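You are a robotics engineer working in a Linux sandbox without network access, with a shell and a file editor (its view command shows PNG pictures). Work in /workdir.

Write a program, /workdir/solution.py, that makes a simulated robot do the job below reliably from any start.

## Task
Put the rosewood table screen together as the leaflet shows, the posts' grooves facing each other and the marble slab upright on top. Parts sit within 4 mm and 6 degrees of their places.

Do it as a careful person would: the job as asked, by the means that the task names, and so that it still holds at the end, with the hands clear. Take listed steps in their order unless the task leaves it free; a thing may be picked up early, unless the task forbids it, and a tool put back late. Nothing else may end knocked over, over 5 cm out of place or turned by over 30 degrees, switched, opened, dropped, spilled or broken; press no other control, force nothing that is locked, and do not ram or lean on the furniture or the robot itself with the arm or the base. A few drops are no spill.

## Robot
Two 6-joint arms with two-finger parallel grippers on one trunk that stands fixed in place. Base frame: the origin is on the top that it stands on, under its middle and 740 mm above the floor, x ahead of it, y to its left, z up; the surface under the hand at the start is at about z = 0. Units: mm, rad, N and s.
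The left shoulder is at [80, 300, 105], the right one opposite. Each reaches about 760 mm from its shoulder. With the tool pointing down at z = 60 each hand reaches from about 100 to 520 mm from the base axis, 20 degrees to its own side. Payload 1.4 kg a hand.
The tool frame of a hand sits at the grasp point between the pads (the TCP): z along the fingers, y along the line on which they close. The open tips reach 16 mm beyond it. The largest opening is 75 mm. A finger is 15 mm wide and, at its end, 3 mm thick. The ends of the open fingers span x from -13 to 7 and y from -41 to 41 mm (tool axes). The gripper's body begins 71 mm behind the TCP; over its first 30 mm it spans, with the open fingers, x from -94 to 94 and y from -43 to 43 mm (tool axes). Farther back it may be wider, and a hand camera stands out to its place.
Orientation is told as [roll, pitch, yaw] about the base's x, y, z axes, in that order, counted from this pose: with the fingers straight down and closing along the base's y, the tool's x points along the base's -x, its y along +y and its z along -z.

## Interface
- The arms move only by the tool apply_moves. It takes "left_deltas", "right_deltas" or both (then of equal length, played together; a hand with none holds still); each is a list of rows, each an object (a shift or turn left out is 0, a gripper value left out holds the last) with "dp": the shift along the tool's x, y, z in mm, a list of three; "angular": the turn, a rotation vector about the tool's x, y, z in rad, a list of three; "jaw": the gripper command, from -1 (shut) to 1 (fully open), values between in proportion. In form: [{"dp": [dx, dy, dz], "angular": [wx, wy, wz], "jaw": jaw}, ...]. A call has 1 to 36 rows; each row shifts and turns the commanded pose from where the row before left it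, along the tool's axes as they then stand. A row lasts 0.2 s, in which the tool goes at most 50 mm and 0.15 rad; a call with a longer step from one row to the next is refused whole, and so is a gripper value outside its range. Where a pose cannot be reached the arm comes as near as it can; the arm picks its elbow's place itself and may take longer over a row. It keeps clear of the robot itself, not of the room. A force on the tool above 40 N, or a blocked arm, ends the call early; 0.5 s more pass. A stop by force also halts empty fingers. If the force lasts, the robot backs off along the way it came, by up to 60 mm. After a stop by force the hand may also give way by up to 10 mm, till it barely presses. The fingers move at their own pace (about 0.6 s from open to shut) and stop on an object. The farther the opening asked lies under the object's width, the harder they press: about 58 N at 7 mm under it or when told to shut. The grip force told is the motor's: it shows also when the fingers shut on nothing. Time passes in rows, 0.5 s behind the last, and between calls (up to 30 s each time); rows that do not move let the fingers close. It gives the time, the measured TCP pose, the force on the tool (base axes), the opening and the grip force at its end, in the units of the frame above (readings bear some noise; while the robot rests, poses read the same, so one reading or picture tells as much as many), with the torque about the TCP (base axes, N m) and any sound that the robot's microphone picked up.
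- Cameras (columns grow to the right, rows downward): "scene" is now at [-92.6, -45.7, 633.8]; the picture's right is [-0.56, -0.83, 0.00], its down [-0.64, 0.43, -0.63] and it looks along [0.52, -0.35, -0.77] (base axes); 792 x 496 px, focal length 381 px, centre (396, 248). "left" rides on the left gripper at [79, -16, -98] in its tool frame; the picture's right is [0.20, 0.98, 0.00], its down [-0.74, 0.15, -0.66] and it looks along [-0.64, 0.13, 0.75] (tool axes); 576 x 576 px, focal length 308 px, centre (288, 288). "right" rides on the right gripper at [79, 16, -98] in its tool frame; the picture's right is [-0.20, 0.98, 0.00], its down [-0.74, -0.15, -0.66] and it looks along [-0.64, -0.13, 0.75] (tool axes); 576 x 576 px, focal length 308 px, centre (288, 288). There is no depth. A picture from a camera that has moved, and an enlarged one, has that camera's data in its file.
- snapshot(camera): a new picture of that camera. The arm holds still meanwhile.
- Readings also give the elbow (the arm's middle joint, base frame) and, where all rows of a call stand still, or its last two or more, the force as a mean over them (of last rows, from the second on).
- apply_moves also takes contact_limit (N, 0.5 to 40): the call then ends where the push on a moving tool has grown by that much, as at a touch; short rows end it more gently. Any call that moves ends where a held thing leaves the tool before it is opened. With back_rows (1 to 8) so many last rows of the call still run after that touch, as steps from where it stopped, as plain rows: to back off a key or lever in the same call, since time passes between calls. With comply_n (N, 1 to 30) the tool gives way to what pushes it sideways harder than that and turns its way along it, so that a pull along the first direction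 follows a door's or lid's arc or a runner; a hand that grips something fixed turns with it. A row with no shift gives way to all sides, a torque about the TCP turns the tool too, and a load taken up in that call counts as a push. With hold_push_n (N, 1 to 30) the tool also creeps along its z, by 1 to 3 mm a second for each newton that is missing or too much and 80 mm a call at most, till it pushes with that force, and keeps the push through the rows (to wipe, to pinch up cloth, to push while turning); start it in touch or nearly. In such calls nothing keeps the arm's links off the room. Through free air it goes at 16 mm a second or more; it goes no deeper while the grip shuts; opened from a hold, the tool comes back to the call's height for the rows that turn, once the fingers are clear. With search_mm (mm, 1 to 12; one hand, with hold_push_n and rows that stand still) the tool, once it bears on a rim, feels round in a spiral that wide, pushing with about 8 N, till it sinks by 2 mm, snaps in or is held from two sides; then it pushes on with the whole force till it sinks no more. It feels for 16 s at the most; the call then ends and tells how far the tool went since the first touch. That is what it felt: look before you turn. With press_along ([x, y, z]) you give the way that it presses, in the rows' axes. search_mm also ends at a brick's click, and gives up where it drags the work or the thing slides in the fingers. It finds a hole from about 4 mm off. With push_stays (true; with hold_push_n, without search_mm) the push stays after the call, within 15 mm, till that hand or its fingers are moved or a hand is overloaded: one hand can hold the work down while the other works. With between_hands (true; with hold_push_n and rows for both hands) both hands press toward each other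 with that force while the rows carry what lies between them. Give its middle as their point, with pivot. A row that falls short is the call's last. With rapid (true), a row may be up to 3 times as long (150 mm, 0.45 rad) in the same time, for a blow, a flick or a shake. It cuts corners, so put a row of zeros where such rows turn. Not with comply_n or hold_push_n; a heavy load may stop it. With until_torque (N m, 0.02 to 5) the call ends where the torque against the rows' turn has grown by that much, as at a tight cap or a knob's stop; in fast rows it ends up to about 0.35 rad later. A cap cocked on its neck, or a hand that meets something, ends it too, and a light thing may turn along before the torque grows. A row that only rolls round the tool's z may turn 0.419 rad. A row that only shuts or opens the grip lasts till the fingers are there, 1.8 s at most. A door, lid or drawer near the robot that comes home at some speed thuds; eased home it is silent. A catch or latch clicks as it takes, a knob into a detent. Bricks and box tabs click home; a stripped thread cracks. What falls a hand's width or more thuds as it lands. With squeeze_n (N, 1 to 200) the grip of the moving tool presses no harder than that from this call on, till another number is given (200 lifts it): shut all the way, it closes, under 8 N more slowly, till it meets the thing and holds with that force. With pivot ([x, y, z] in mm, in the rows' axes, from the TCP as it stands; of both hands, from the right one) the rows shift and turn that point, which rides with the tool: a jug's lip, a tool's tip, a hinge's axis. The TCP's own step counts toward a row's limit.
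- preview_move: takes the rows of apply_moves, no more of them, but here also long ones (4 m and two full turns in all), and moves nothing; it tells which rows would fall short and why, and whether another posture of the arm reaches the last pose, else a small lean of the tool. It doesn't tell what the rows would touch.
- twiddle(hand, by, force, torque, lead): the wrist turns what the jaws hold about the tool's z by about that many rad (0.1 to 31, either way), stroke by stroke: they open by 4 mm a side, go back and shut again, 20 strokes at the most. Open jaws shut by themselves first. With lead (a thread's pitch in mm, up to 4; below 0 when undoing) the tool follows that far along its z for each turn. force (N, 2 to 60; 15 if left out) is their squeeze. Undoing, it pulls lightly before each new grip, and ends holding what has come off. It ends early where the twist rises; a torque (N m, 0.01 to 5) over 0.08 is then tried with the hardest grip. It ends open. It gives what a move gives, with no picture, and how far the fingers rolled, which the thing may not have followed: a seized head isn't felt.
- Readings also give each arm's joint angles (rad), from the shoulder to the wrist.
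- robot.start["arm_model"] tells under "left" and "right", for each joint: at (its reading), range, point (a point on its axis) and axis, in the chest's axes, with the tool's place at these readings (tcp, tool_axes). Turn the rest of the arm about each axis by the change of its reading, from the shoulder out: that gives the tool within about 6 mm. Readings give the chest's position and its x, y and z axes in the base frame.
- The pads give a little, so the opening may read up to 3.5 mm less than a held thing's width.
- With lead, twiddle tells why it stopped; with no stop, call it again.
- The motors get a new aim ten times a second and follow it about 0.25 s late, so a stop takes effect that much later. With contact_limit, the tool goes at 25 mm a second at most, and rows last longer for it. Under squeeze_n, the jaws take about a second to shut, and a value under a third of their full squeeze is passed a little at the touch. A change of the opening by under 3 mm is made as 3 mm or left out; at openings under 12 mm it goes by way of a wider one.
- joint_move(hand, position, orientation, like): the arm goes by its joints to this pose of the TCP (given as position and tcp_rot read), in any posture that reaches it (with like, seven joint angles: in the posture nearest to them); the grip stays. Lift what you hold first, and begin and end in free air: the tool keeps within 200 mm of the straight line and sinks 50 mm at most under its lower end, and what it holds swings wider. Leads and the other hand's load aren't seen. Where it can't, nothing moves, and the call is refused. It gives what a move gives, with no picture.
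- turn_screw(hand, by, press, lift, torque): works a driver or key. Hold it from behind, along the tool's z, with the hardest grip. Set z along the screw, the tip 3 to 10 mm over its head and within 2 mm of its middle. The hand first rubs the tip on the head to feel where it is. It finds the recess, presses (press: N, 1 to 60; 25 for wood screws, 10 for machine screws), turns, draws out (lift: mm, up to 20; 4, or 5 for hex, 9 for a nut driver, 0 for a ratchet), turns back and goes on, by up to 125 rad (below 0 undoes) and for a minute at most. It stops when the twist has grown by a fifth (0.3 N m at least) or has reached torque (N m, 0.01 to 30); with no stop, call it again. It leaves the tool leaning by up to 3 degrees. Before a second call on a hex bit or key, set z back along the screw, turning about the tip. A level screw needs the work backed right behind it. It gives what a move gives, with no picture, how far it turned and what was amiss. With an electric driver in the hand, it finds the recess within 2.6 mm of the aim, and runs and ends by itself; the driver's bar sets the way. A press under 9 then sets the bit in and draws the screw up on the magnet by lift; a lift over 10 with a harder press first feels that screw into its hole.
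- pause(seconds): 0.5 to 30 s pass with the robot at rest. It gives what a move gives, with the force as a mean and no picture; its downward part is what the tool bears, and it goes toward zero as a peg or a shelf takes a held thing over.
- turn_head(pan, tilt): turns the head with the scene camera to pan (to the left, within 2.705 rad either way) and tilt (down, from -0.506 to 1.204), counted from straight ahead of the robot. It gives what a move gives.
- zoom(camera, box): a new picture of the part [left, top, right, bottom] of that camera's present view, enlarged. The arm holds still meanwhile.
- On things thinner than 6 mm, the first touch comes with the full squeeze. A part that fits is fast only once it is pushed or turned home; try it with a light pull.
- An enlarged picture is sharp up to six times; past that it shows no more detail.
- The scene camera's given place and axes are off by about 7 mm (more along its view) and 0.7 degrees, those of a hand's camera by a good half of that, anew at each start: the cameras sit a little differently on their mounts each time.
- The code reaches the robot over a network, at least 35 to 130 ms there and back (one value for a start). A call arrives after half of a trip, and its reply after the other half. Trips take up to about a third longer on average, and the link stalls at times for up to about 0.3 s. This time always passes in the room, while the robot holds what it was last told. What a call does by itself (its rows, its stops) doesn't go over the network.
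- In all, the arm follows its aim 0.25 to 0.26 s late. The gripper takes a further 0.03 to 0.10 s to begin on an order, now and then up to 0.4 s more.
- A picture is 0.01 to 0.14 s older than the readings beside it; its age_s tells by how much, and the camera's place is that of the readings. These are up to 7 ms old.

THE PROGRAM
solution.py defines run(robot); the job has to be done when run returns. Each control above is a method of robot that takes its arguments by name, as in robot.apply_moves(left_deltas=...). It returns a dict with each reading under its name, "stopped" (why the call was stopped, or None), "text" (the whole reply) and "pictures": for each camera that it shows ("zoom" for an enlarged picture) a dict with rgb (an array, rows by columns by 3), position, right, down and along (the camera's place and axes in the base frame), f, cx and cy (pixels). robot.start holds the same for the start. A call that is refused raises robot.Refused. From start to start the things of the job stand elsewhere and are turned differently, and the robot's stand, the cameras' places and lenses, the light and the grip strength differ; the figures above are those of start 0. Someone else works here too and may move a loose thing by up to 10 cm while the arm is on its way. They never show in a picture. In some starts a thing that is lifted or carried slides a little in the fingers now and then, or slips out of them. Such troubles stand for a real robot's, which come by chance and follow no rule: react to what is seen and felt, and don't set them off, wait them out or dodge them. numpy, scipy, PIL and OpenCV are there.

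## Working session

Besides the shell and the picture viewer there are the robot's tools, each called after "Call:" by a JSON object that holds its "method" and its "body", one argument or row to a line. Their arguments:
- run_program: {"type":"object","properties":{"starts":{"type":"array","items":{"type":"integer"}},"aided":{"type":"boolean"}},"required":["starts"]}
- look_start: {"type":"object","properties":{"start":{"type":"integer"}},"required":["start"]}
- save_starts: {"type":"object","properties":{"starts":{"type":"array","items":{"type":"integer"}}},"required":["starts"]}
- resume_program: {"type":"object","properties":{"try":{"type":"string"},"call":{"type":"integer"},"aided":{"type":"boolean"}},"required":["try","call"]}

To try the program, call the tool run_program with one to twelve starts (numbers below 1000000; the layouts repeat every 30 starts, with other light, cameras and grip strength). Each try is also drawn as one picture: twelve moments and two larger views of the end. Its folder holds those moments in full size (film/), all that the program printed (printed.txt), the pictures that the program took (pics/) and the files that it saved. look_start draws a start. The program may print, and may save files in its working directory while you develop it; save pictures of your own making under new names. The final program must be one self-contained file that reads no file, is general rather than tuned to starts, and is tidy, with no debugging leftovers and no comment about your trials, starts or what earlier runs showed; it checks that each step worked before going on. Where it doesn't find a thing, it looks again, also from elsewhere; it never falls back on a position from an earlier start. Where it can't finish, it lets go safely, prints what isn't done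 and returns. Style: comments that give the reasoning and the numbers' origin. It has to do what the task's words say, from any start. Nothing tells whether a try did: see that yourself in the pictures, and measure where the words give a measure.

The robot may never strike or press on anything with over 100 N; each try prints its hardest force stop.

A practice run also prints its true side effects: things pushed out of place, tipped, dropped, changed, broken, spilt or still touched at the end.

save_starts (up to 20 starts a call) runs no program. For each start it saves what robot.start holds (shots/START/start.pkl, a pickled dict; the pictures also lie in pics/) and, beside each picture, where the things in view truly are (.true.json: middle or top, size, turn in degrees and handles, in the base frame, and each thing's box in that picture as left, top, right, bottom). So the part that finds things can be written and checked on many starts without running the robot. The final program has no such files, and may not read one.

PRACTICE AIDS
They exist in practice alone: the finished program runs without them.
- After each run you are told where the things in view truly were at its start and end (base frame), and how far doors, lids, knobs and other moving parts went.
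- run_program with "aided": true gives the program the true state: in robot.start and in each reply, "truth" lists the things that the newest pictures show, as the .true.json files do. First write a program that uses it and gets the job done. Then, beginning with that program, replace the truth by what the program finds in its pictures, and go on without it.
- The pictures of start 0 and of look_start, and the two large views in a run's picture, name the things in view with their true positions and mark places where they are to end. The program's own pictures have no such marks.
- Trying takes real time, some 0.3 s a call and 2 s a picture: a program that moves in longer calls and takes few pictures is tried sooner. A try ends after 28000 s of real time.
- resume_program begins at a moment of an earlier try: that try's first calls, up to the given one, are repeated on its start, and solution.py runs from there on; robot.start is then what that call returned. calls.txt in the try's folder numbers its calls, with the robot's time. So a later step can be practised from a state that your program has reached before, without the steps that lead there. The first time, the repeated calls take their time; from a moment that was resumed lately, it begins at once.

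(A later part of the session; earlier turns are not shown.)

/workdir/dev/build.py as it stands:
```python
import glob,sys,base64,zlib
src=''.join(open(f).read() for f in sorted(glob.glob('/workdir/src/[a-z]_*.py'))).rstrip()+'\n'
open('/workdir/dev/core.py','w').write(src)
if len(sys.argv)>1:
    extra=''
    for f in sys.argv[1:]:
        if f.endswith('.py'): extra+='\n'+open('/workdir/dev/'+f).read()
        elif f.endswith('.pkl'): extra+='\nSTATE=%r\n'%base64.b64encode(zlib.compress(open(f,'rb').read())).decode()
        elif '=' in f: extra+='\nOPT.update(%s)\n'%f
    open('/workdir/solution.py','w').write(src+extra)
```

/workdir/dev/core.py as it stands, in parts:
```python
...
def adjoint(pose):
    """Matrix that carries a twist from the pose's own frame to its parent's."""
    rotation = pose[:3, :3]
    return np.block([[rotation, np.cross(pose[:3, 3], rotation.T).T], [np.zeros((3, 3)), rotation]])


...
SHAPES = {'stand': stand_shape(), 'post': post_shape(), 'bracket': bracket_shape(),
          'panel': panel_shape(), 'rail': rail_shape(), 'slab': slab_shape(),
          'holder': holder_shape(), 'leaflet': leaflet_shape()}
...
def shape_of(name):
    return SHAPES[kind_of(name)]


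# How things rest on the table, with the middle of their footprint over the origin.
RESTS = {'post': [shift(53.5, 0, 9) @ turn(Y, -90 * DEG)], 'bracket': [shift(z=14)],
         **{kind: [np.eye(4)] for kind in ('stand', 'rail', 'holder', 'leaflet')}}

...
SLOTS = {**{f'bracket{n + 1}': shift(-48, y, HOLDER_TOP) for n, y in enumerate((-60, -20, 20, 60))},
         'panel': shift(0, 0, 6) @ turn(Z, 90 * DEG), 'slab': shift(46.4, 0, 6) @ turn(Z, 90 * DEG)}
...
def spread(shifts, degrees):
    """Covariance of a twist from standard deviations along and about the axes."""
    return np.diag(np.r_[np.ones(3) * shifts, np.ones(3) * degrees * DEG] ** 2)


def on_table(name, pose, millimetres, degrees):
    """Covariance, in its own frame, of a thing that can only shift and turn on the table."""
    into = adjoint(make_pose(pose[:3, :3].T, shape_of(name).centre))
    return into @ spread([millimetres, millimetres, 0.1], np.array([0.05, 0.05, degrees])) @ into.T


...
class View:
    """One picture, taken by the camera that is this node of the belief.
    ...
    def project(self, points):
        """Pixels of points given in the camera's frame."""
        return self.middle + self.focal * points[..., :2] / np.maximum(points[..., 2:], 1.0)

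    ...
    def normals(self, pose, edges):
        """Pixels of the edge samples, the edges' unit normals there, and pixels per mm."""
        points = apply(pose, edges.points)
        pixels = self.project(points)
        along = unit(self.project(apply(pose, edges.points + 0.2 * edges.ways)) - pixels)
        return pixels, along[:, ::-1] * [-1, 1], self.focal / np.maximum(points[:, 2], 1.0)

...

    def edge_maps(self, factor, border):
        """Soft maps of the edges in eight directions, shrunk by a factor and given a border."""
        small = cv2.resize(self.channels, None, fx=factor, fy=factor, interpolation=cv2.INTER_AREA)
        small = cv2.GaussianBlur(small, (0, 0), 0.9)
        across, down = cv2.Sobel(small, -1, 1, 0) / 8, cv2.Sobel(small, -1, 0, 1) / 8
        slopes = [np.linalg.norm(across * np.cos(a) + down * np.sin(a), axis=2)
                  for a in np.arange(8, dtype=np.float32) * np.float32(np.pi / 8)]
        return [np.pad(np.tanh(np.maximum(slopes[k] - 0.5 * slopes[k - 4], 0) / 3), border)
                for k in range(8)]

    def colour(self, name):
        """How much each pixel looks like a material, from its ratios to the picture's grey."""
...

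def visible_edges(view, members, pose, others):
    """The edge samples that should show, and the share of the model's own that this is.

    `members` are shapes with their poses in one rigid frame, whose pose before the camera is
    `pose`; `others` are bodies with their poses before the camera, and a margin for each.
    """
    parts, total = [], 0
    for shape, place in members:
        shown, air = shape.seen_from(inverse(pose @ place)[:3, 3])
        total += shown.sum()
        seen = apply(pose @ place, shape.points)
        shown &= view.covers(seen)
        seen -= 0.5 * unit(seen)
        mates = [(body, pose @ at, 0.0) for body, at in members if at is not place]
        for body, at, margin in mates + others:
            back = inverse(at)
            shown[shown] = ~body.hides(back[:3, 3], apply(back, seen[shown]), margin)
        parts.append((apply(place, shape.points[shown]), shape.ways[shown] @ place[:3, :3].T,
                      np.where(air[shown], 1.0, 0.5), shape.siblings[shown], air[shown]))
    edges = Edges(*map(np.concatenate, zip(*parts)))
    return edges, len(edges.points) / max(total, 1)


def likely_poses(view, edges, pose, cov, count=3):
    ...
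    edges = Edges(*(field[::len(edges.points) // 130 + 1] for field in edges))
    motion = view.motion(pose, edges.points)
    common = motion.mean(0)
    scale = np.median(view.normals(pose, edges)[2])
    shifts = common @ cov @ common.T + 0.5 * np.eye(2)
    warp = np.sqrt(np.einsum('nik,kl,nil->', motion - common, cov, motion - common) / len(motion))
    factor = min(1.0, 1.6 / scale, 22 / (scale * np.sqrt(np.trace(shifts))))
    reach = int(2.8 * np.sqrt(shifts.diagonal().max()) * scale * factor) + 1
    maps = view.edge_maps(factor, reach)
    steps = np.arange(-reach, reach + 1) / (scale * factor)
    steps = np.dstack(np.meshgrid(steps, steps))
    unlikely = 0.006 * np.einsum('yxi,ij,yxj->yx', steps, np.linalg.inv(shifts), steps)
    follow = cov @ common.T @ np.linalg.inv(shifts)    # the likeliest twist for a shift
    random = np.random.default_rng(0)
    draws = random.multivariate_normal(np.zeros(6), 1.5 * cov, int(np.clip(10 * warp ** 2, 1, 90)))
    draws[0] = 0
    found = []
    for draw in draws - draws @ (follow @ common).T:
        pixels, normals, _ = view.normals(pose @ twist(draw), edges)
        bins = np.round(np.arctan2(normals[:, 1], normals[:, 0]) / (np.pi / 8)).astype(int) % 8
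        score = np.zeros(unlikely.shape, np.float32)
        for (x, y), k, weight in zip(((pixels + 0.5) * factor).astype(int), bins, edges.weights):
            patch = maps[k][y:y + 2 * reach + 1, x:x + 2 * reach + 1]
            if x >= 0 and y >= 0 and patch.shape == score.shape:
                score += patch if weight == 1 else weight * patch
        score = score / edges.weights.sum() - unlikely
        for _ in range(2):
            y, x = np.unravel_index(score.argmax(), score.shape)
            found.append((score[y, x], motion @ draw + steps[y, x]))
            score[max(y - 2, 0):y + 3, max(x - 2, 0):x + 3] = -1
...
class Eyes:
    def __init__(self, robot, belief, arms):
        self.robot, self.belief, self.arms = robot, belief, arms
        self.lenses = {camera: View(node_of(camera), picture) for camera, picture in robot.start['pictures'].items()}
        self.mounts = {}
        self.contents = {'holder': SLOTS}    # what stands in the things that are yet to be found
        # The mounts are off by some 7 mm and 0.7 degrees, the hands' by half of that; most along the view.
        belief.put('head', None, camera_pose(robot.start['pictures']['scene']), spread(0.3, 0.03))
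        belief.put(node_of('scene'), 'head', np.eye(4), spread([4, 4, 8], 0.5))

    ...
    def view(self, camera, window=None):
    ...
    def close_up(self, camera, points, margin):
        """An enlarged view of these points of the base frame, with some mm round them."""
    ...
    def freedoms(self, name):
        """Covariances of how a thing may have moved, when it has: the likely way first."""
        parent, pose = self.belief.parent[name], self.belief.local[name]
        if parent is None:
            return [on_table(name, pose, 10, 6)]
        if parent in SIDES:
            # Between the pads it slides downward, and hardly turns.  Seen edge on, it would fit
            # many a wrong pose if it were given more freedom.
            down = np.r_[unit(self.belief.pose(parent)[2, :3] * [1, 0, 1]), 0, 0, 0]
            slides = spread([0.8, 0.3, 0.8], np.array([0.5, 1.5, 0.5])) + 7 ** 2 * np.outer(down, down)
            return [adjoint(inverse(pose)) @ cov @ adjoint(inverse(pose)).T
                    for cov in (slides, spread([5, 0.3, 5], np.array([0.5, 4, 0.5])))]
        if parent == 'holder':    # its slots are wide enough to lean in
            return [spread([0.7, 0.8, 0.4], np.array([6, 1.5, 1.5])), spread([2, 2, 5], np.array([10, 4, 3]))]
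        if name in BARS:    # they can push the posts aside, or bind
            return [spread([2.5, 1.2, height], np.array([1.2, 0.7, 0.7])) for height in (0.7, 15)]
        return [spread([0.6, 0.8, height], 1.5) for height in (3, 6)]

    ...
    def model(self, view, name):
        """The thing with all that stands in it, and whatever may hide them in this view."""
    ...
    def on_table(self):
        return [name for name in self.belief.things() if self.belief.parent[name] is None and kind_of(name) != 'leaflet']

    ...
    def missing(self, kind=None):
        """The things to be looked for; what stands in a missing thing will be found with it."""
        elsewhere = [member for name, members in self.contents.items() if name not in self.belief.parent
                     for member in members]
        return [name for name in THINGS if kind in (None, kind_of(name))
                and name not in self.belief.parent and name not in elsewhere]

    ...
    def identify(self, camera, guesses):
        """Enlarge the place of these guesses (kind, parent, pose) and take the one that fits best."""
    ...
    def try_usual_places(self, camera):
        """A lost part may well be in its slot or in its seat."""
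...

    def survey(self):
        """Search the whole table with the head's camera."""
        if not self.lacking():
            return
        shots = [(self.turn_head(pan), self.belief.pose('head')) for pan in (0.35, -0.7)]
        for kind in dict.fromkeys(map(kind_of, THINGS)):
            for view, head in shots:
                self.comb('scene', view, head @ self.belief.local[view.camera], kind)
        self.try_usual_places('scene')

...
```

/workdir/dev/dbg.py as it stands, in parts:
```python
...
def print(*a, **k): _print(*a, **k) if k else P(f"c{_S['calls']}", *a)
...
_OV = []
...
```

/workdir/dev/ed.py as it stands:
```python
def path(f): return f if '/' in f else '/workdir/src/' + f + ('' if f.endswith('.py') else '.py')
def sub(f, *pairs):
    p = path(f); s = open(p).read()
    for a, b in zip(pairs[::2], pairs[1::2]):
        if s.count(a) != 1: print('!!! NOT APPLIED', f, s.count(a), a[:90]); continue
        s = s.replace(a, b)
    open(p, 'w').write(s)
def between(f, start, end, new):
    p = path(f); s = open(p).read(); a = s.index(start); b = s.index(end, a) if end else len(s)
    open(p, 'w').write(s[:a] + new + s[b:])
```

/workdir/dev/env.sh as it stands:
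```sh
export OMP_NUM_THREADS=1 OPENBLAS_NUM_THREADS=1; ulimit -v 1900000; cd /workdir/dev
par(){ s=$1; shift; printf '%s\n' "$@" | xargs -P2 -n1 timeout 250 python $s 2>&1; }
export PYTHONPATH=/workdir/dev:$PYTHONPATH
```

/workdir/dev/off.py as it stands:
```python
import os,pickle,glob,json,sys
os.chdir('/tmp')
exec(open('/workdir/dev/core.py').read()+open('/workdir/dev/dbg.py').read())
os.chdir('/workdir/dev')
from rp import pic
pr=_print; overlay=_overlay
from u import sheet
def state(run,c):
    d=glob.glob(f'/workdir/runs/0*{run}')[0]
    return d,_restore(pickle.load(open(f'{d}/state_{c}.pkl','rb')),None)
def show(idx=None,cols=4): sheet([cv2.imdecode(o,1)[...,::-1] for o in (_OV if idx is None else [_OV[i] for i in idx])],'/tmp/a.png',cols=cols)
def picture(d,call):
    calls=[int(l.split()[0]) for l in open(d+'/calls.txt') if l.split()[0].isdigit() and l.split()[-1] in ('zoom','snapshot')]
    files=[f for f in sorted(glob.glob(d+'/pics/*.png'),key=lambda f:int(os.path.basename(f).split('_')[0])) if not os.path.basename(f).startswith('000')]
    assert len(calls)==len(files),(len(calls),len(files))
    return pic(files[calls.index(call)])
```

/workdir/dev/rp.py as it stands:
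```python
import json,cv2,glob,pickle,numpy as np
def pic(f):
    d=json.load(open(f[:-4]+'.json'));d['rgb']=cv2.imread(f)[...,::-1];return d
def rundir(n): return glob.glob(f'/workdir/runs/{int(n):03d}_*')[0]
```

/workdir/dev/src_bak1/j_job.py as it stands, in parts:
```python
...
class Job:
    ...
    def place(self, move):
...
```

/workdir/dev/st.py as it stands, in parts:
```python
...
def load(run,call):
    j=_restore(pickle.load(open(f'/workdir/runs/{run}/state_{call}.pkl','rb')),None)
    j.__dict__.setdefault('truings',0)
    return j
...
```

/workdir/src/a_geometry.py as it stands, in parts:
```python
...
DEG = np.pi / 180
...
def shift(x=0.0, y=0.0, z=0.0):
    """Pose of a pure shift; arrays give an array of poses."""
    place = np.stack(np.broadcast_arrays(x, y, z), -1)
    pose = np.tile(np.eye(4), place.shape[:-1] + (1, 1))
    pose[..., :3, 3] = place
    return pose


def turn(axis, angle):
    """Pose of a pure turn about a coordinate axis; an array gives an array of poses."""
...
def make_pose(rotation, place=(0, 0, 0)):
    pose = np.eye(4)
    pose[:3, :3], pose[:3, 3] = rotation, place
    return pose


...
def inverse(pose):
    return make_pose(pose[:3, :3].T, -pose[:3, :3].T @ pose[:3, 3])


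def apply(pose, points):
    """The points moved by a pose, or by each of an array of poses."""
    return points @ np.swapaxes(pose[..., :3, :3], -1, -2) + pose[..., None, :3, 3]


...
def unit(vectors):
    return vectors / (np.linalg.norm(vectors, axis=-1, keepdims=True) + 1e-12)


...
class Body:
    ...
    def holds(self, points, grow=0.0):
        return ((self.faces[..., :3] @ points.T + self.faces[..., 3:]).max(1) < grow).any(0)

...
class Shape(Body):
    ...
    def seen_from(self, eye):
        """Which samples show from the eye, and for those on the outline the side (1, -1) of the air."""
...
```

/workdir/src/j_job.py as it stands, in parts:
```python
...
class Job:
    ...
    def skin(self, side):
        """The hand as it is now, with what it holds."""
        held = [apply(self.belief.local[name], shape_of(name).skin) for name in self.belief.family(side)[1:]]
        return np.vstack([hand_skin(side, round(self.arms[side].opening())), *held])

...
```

View /tmp/a.png

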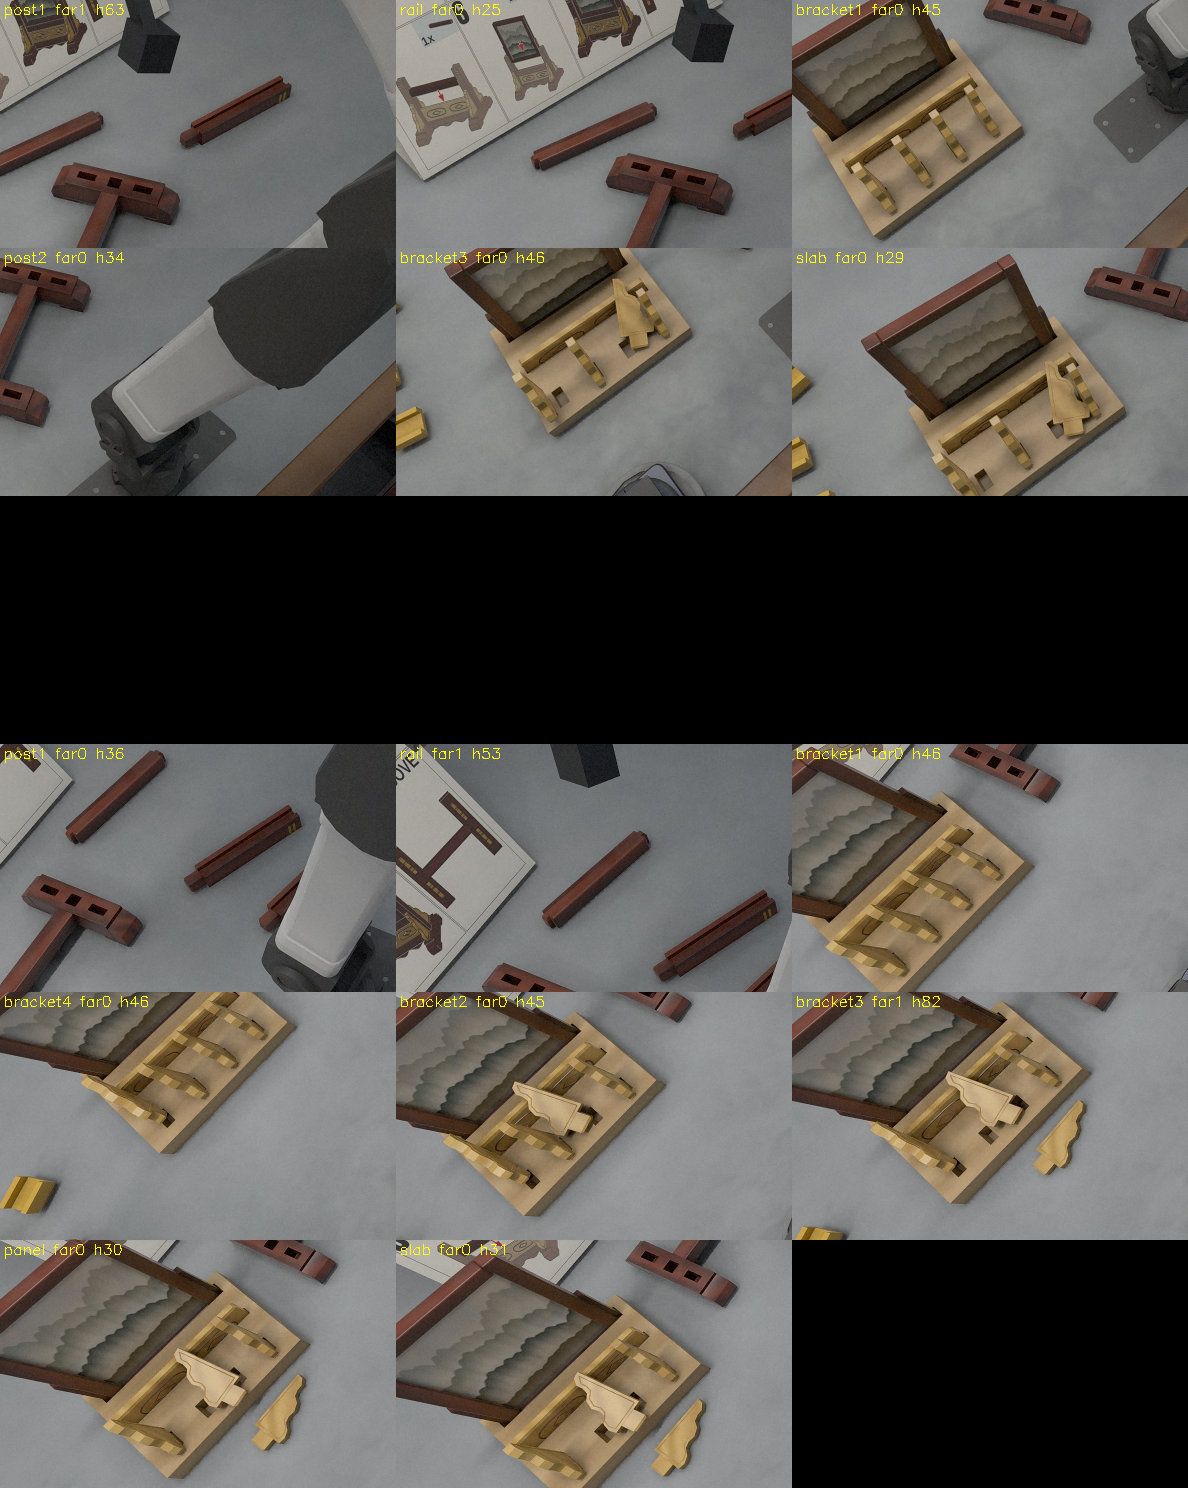

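```bash
cd /workdir/dev; . ./env.sh; python - <<'E'
from ed import *
sub('e_vision', '''    def edge_maps(self, factor, border):
        """Soft maps of the edges in eight directions, shrunk by a factor and given a border."""
        small = cv2.resize(self.channels, None, fx=factor, fy=factor, interpolation=cv2.INTER_AREA)
        small = cv2.GaussianBlur(small, (0, 0), 0.9)
        across, down = cv2.Sobel(small, -1, 1, 0) / 8, cv2.Sobel(small, -1, 0, 1) / 8
        slopes = [np.linalg.norm(across * np.cos(a) + down * np.sin(a), axis=2)
                  for a in np.arange(8, dtype=np.float32) * np.float32(np.pi / 8)]
        return [np.pad(np.tanh(np.maximum(slopes[k] - 0.5 * slopes[k - 4], 0) / 3), border)
                for k in range(8)]

''', '', '''def visible_edges(view''', '''def edge_maps(channels, factor, border):
    """Soft maps of a picture's edges in eight directions, shrunk by a factor and given a border."""
    small = cv2.resize(channels, None, fx=factor, fy=factor, interpolation=cv2.INTER_AREA)
    small = cv2.GaussianBlur(small, (0, 0), 0.9)
    across, down = cv2.Sobel(small, -1, 1, 0) / 8, cv2.Sobel(small, -1, 0, 1) / 8
    slopes = [np.linalg.norm(across * np.cos(a) + down * np.sin(a), axis=2)
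              for a in np.arange(8, dtype=np.float32) * np.float32(np.pi / 8)]
    return [np.pad(np.tanh(np.maximum(slopes[k] - 0.5 * slopes[k - 4], 0) / 3), border) for k in range(8)]


def map_of(normals):
    """Which of the eight maps has the edges with these normals."""
    return np.round(np.arctan2(normals[:, 1], normals[:, 0]) / (np.pi / 8)).astype(int) % 8


def visible_edges(view''', "view.edge_maps(factor, reach)", "edge_maps(view.channels, factor, reach)",
"        bins = np.round(np.arctan2(normals[:, 1], normals[:, 0]) / (np.pi / 8)).astype(int) % 8\n", "",
".astype(int), bins, edges.weights):", ".astype(int), map_of(normals), edges.weights):")
open(path('e_vision'),'a').write('''def rummage(view, eye, middle, half, kind, known):
    """How a fallen part may lie within `half` mm of a point: (score, pose), best first.

    The picture is flattened onto the level plane through the point, where a part looks much the
    same at any place; so a pose tells only the line of sight that the part is on.  `known` are the
    points and directions of the edges of other things, which count neither for nor against it.
    """
    shape, camera, cell, chance = SHAPES[kind], eye[:3, 3], 1.7, 0.3
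    border = int(1.8 * shape.radius / cell)
    size = int(2 * half / cell)
    corner = middle[:2] - (size / 2 + border) * cell

    def flatten(points, ways):
        """Cells of the plane in which these edge samples are seen, and their maps."""
        a, b = (camera + rays * (middle[2] - camera[2]) / rays[:, 2:] for rays in (points - camera, points + ways - camera))
        return ((a[:, :2] - corner) / cell).astype(int), map_of((b - a)[:, 1::-1] * [-1, 1])

    steps = (np.arange(2 * size + 4 * border) + 0.5) * cell / 2
    plane = apply(inverse(eye), np.dstack(np.meshgrid(corner[0] + steps, corner[1] + steps, middle[2:])).reshape(-1, 3))
    pixels = view.project(plane).reshape(len(steps), -1, 2).astype(np.float32)
    maps = edge_maps(cv2.remap(view.channels, pixels, None, cv2.INTER_LINEAR, borderMode=cv2.BORDER_REPLICATE), 0.5, 0)
    for (x, y), k in zip(*flatten(*known)):
        for near in (k - 1, k, k - 7):
            cv2.circle(maps[near], (x, y), 1, chance, -1)
    maps = np.array(maps) - np.float32(chance)
    stain = cv2.remap(view.colour(shape.colour).astype(np.float32), pixels[::2, ::2], None, cv2.INTER_LINEAR) - 1
    body = shape.skin[shape.holds(shape.skin + 3 * unit(shape.centre - shape.skin), -1.0)]
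    body = np.random.default_rng(0).permutation(body + 3 * unit(shape.centre - body))[:12]

    @functools.cache
    def outline(direction):
        shown, air = shape.seen_from(shape.centre + 100 * np.array(direction))
        return np.flatnonzero(shown)[::3], np.where(air[shown][::3], 1.0, 0.5)

    # The steps are such that the part's ends are never more than a cell or two off.
    yaws = turn(Z, np.arange(0, 2 * np.pi, 4.2 / shape.radius))
    tilts = (turn(Y, np.arange(-3, 4) * 10 / shape.radius)[:, None] @ turn(X, np.array([0, -0.4, 0.4]))).reshape(-1, 4, 4)
    found = []
    for rest, tilt, yaw in itertools.product(RESTS[kind], tilts, yaws):
        pose = make_pose((yaw @ tilt @ rest)[:3, :3], middle) @ shift(*-shape.centre)
        samples, weights = outline(tuple(np.round(5 * unit(camera - middle) @ pose[:3, :3])))
        cells, numbers = flatten(apply(pose, shape.points[samples]), shape.ways[samples] @ pose[:3, :3].T)
        score = np.zeros((size, size), np.float32)
        for (x, y), k, weight in zip(cells - size // 2, numbers, weights):
            cv2.scaleAdd(maps[k, y:y + size, x:x + size], weight, score, score)
        for x, y in flatten(apply(pose, body), 0)[0] - size // 2:
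            score += stain[y:y + size, x:x + size]
        y, x = np.unravel_index(score.argmax(), score.shape)
        found.append((score[y, x], shift((x - size // 2) * cell, (y - size // 2) * cell) @ pose))
    return sorted(found, key=lambda place: -place[0])


''')
sub('b_parts', '''RESTS = {'post': [shift(53.5, 0, 9) @ turn(Y, -90 * DEG)], 'bracket': [shift(z=14)],
''', '''# The first is how a thing is delivered or set down; the others, lying along x, come only of a fall.
RESTS = {'post': [shift(53.5, 0, 9 + roll % 2) @ turn(Y, -90 * DEG) @ turn(Z, roll * 90 * DEG) for roll in range(4)],
         'bracket': [shift(z=14), *(shift(24, 0, 4) @ turn(Y, -90 * DEG) @ turn(Z, np.array([90, -90]) * DEG))],
''')
E
python build.py > /dev/null; for s in 3 12 20; do ls ../runs/027_start$s | grep state | tr '\n' ' '; grep -E "far" ../runs/027_start$s/printed.txt | cut -c1-30 | tr '\n' ';'; echo; done; cat u.py | head -12; sed -n '/^class Shape/,$p' ../src/a_geometry.py | grep -E "self\.(centre|radius)"
```

```text
state_120.pkl state_136.pkl state_153.pkl state_61.pkl state_78.pkl post1 far False at [ 254.8 -13;rail far False at [ 347.2 -184;bracket1 far True at [286.9 19;bracket4 far False at [267.  3;bracket2 far False at [278.9 2;
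state_101.pkl state_117.pkl state_135.pkl state_187.pkl state_205.pkl state_239.pkl post1 far True at [ 307.5 -489;rail far False at [ 406.1 -355;bracket1 far False at [ 143.6 ;post2 far False at [  89.  -41;bracket3 far False at [147.2 -;slab far False at [241.7 -54.9;
state_112.pkl state_130.pkl state_147.pkl state_183.pkl state_201.pkl state_217.pkl state_78.pkl state_96.pkl post1 far False at [ 268.9 -37;rail far True at [ 398.8 -437.;bracket1 far False at [285.  -;bracket4 far False at [307.4  ;bracket2 far False at [291.5  ;bracket3 far True at [311.5  3;panel far False at [346.4  21.;slab far False at [390.5  13.2;
import cv2, numpy as np
def sheet(ims,path,cols=3,w=None,gamma=1.0):
    ims=[np.asarray(i) for i in ims]
    if w: ims=[cv2.resize(i,(w,int(i.shape[0]*w/i.shape[1])),interpolation=cv2.INTER_AREA) for i in ims]
    H=max(i.shape[0] for i in ims);W=max(i.shape[1] for i in ims);rows=(len(ims)+cols-1)//cols
    o=np.zeros((H*rows,W*cols,3),np.uint8)
    for k,i in enumerate(ims): o[k//cols*H:k//cols*H+i.shape[0],k%cols*W:k%cols*W+i.shape[1]]=i
    if gamma!=1: o=(255*(o/255.)**gamma).astype(np.uint8)
    cv2.imwrite(path,o[...,::-1])
```

```bash
cd /workdir/dev; . ./env.sh; python - <<'E'
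from ed import *
sub('i_eyes', '''    def survey(self):
''', '''    def seek(self, camera, kind, middle, half):
        """Look for a fallen part within `half` mm of a point; it may lean on whatever is there."""
        view, shape, scene = self.close_up(camera, middle[None], half + 30), SHAPES[kind], self.belief.scene()
        eye, known = self.belief.pose(view.camera), []
        for name in self.on_table():
            members, others = self.model(view, name)
            edges, _ = visible_edges(view, members, inverse(eye) @ scene[name], others)
            known.append((apply(scene[name], edges.points), edges.ways @ scene[name][:3, :3].T))
        guesses = []
        for score, pose in rummage(view, eye, middle, half, kind, map(np.vstack, zip(*known)))[:300]:
            # It lies as low on its line of sight as it can, give or take the error of the pose.
            ray = pose[:3] @ [*shape.centre, 1] - eye[:3, 3]
            poses = shift(*np.outer(ray / ray[2], np.arange(0, 90, 2.0) - middle[2])) @ pose
            if len(guesses) < 8 and all(np.abs(apply(pose, shape.corners) - apply(other, shape.corners)).max() > 9
                                        for other, _ in guesses):
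                skin = apply(poses, shape.skin[::7]).reshape(-1, 3)
                sunk = np.any([skin[:, 2] < -1] + [shape_of(name).holds(apply(inverse(at), skin), -1.0)
                                                  for name, at in scene.items()], 0)
                guesses.append((pose, poses[(sunk.reshape(len(poses), -1).mean(1) < 0.04).argmax()]))
        self.identify(camera, [(kind, None, pose) for _, pose in guesses])

    def survey(self):
''', '''        if parent is None:
            return [on_table(name, pose, 10, 6)]
''', '''        if parent is None and name in self.fallen:
            about = adjoint(shift(*shape_of(name).centre))
            return [about @ spread(4, 5) @ about.T]
        if parent is None:
            return [on_table(name, pose, 10, 6)]
''', '''        self.contents = {'holder': SLOTS}    # what stands in the things that are yet to be found
''', '''        self.contents = {'holder': SLOTS}    # what stands in the things that are yet to be found
        self.fallen = set()                  # parts that may lie any way up, and lean on something
''')
E
python build.py > /dev/null; cat > tr.py <<'E'
from off import *
import time
def go(run,c,kind='bracket',where='holder'):
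    d,j=state(run,c); e=j.eyes; b=j.belief
    calls=[int(l.split()[0]) for l in open(d+'/calls.txt') if l.split()[0].isdigit() and l.split()[-1] in ('zoom','snapshot')]
    view=View('scene camera',picture(d,max(x for x in calls if x<=c)),e.lenses['scene'].grey); _S['view']=view
    e.close_up=lambda *a: view; e.fallen=set()
    import off
    n0=len(_OV); e.try_usual_places('scene'); del _OV[n0:]
    e.fallen=set(e.missing())
    for _ in range(3):
        miss=e.missing(kind)
        if not miss: break
        t=time.time(); R=off.rummage; top=[]
        def spy(*a): r=R(*a); top.extend(r[:1]+r[50:51]); return r
        off.rummage=spy; e.seek('scene',kind,(b.pose(where)@[-20,0,25,1])[:3],110); off.rummage=R
        got=[n for n in miss if n in b.parent]
        pr(run,c,'missing',miss,'%.0fs'%(time.time()-t),'scores',[round(float(x[0]),1) for x in top],[((b.pose(n)@[*shape_of(n).centre,1])[:3], np.degrees(np.arccos(b.pose(n)[2,2])).round()) for n in got])
        if not got: break
    fs=sorted(glob.glob(d+'/truth_*.pkl'),key=os.path.getmtime)
from off import _OV,_S
if __name__=='__main__':
    for run,c in (('27_start12',205),('27_start20',183),('27_start3',153),('27_start3',120)): go(run,c)
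    show()
E
python tr.py; grep credit /tmp/log.txt | tail -60 | awk '{print $5"/"$7">"$11}' | tr '\n' ' '; python - <<'E'
import pickle
for f in ('12/truth_bracket3','20/truth_bracket3','3/truth_bracket2'):
    print(f,[(t['centre'],t['tilt']) for t in pickle.load(open(f'/workdir/runs/027_start{f}.pkl','rb')) if 'brack' in t['name']])
E
```

```text
27_start12 205 missing ['bracket4'] 3s scores [25.8, 20.8] [(array([ 163.9, -100. ,   50.8]), np.float64(72.0))]
27_start20 183 missing ['bracket3', 'bracket4'] 3s scores [27.1, 22.0] [(array([235.1,  20.5,   3.9]), np.float64(91.0))]
27_start20 183 missing ['bracket4'] 3s scores [23.3, 20.2] [(array([353.8, -18.5,  40.1]), np.float64(134.0))]
27_start3 153 missing ['bracket4'] 2s scores [24.0, 20.3] [(array([301.2, 231.3,  41.6]), np.float64(70.0))]
27_start3 120 missing ['bracket1'] 2s scores [22.7, 19.5] [(array([301.6, 234.7,  37.5]), np.float64(73.0))]
0.61/1.00>224 0.21/1.00>0 0.61/1.00>223 0.71/0.93>222 0.65/1.00>231 0.52/1.00>232 0.26/1.00>0 0.59/1.00>228 0.55/1.00>229 0.30/1.00>0 0.28/1.00>0 0.26/1.00>0 0.66/1.00>237 0.37/1.00>211 0.21/1.00>0 0.29/1.00>0 0.65/0.97>245 0.65/0.97>243 0.65/0.97>243 0.62/0.97>240 0.23/0.53>0 0.39/0.88>185 0.47/0.87>200 0.28/0.62>0 0.57/1.00>215 0.41/1.00>215 0.27/1.00>0 0.41/1.00>215 0.31/1.00>0 0.31/1.00>0 0.64/1.00>232 0.74/1.00>248 0.25/1.00>0 0.63/1.00>233 0.66/1.00>237 0.20/0.00>0 0.09/0.00>0 0.54/1.00>234 0.33/1.00>0 0.56/1.00>233 0.32/1.00>0 0.31/1.00>0 0.50/1.00>227 0.28/1.00>0 0.33/1.00>0 0.21/1.00>0 0.20/0.00>0 0.11/0.00>0 0.30/1.00>0 0.49/1.00>219 0.66/1.00>230 0.58/1.00>228 0.32/1.00>0 0.34/1.00>207 0.29/1.00>0 0.26/1.00>0 12/truth_bracket3 [([154.0, 20.0, 60.0], 0), ([158.0, -33.0, 46.0], 0), ([178.0, -101.0, 39.0], 70), ([156.0, -113.0, 46.0], 0)]
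20/truth_bracket3 [([337.0, 88.0, 51.0], 50), ([236.0, 22.0, 4.0], 90), ([319.0, 26.0, 39.0], 67), ([286.0, -26.0, 46.0], 0)]
3/truth_bracket2 [([267.0, 319.0, 46.0], 0), ([272.0, 278.0, 46.0], 0), ([278.0, 239.0, 46.0], 0), ([301.0, 231.0, 38.0], 73)]
```

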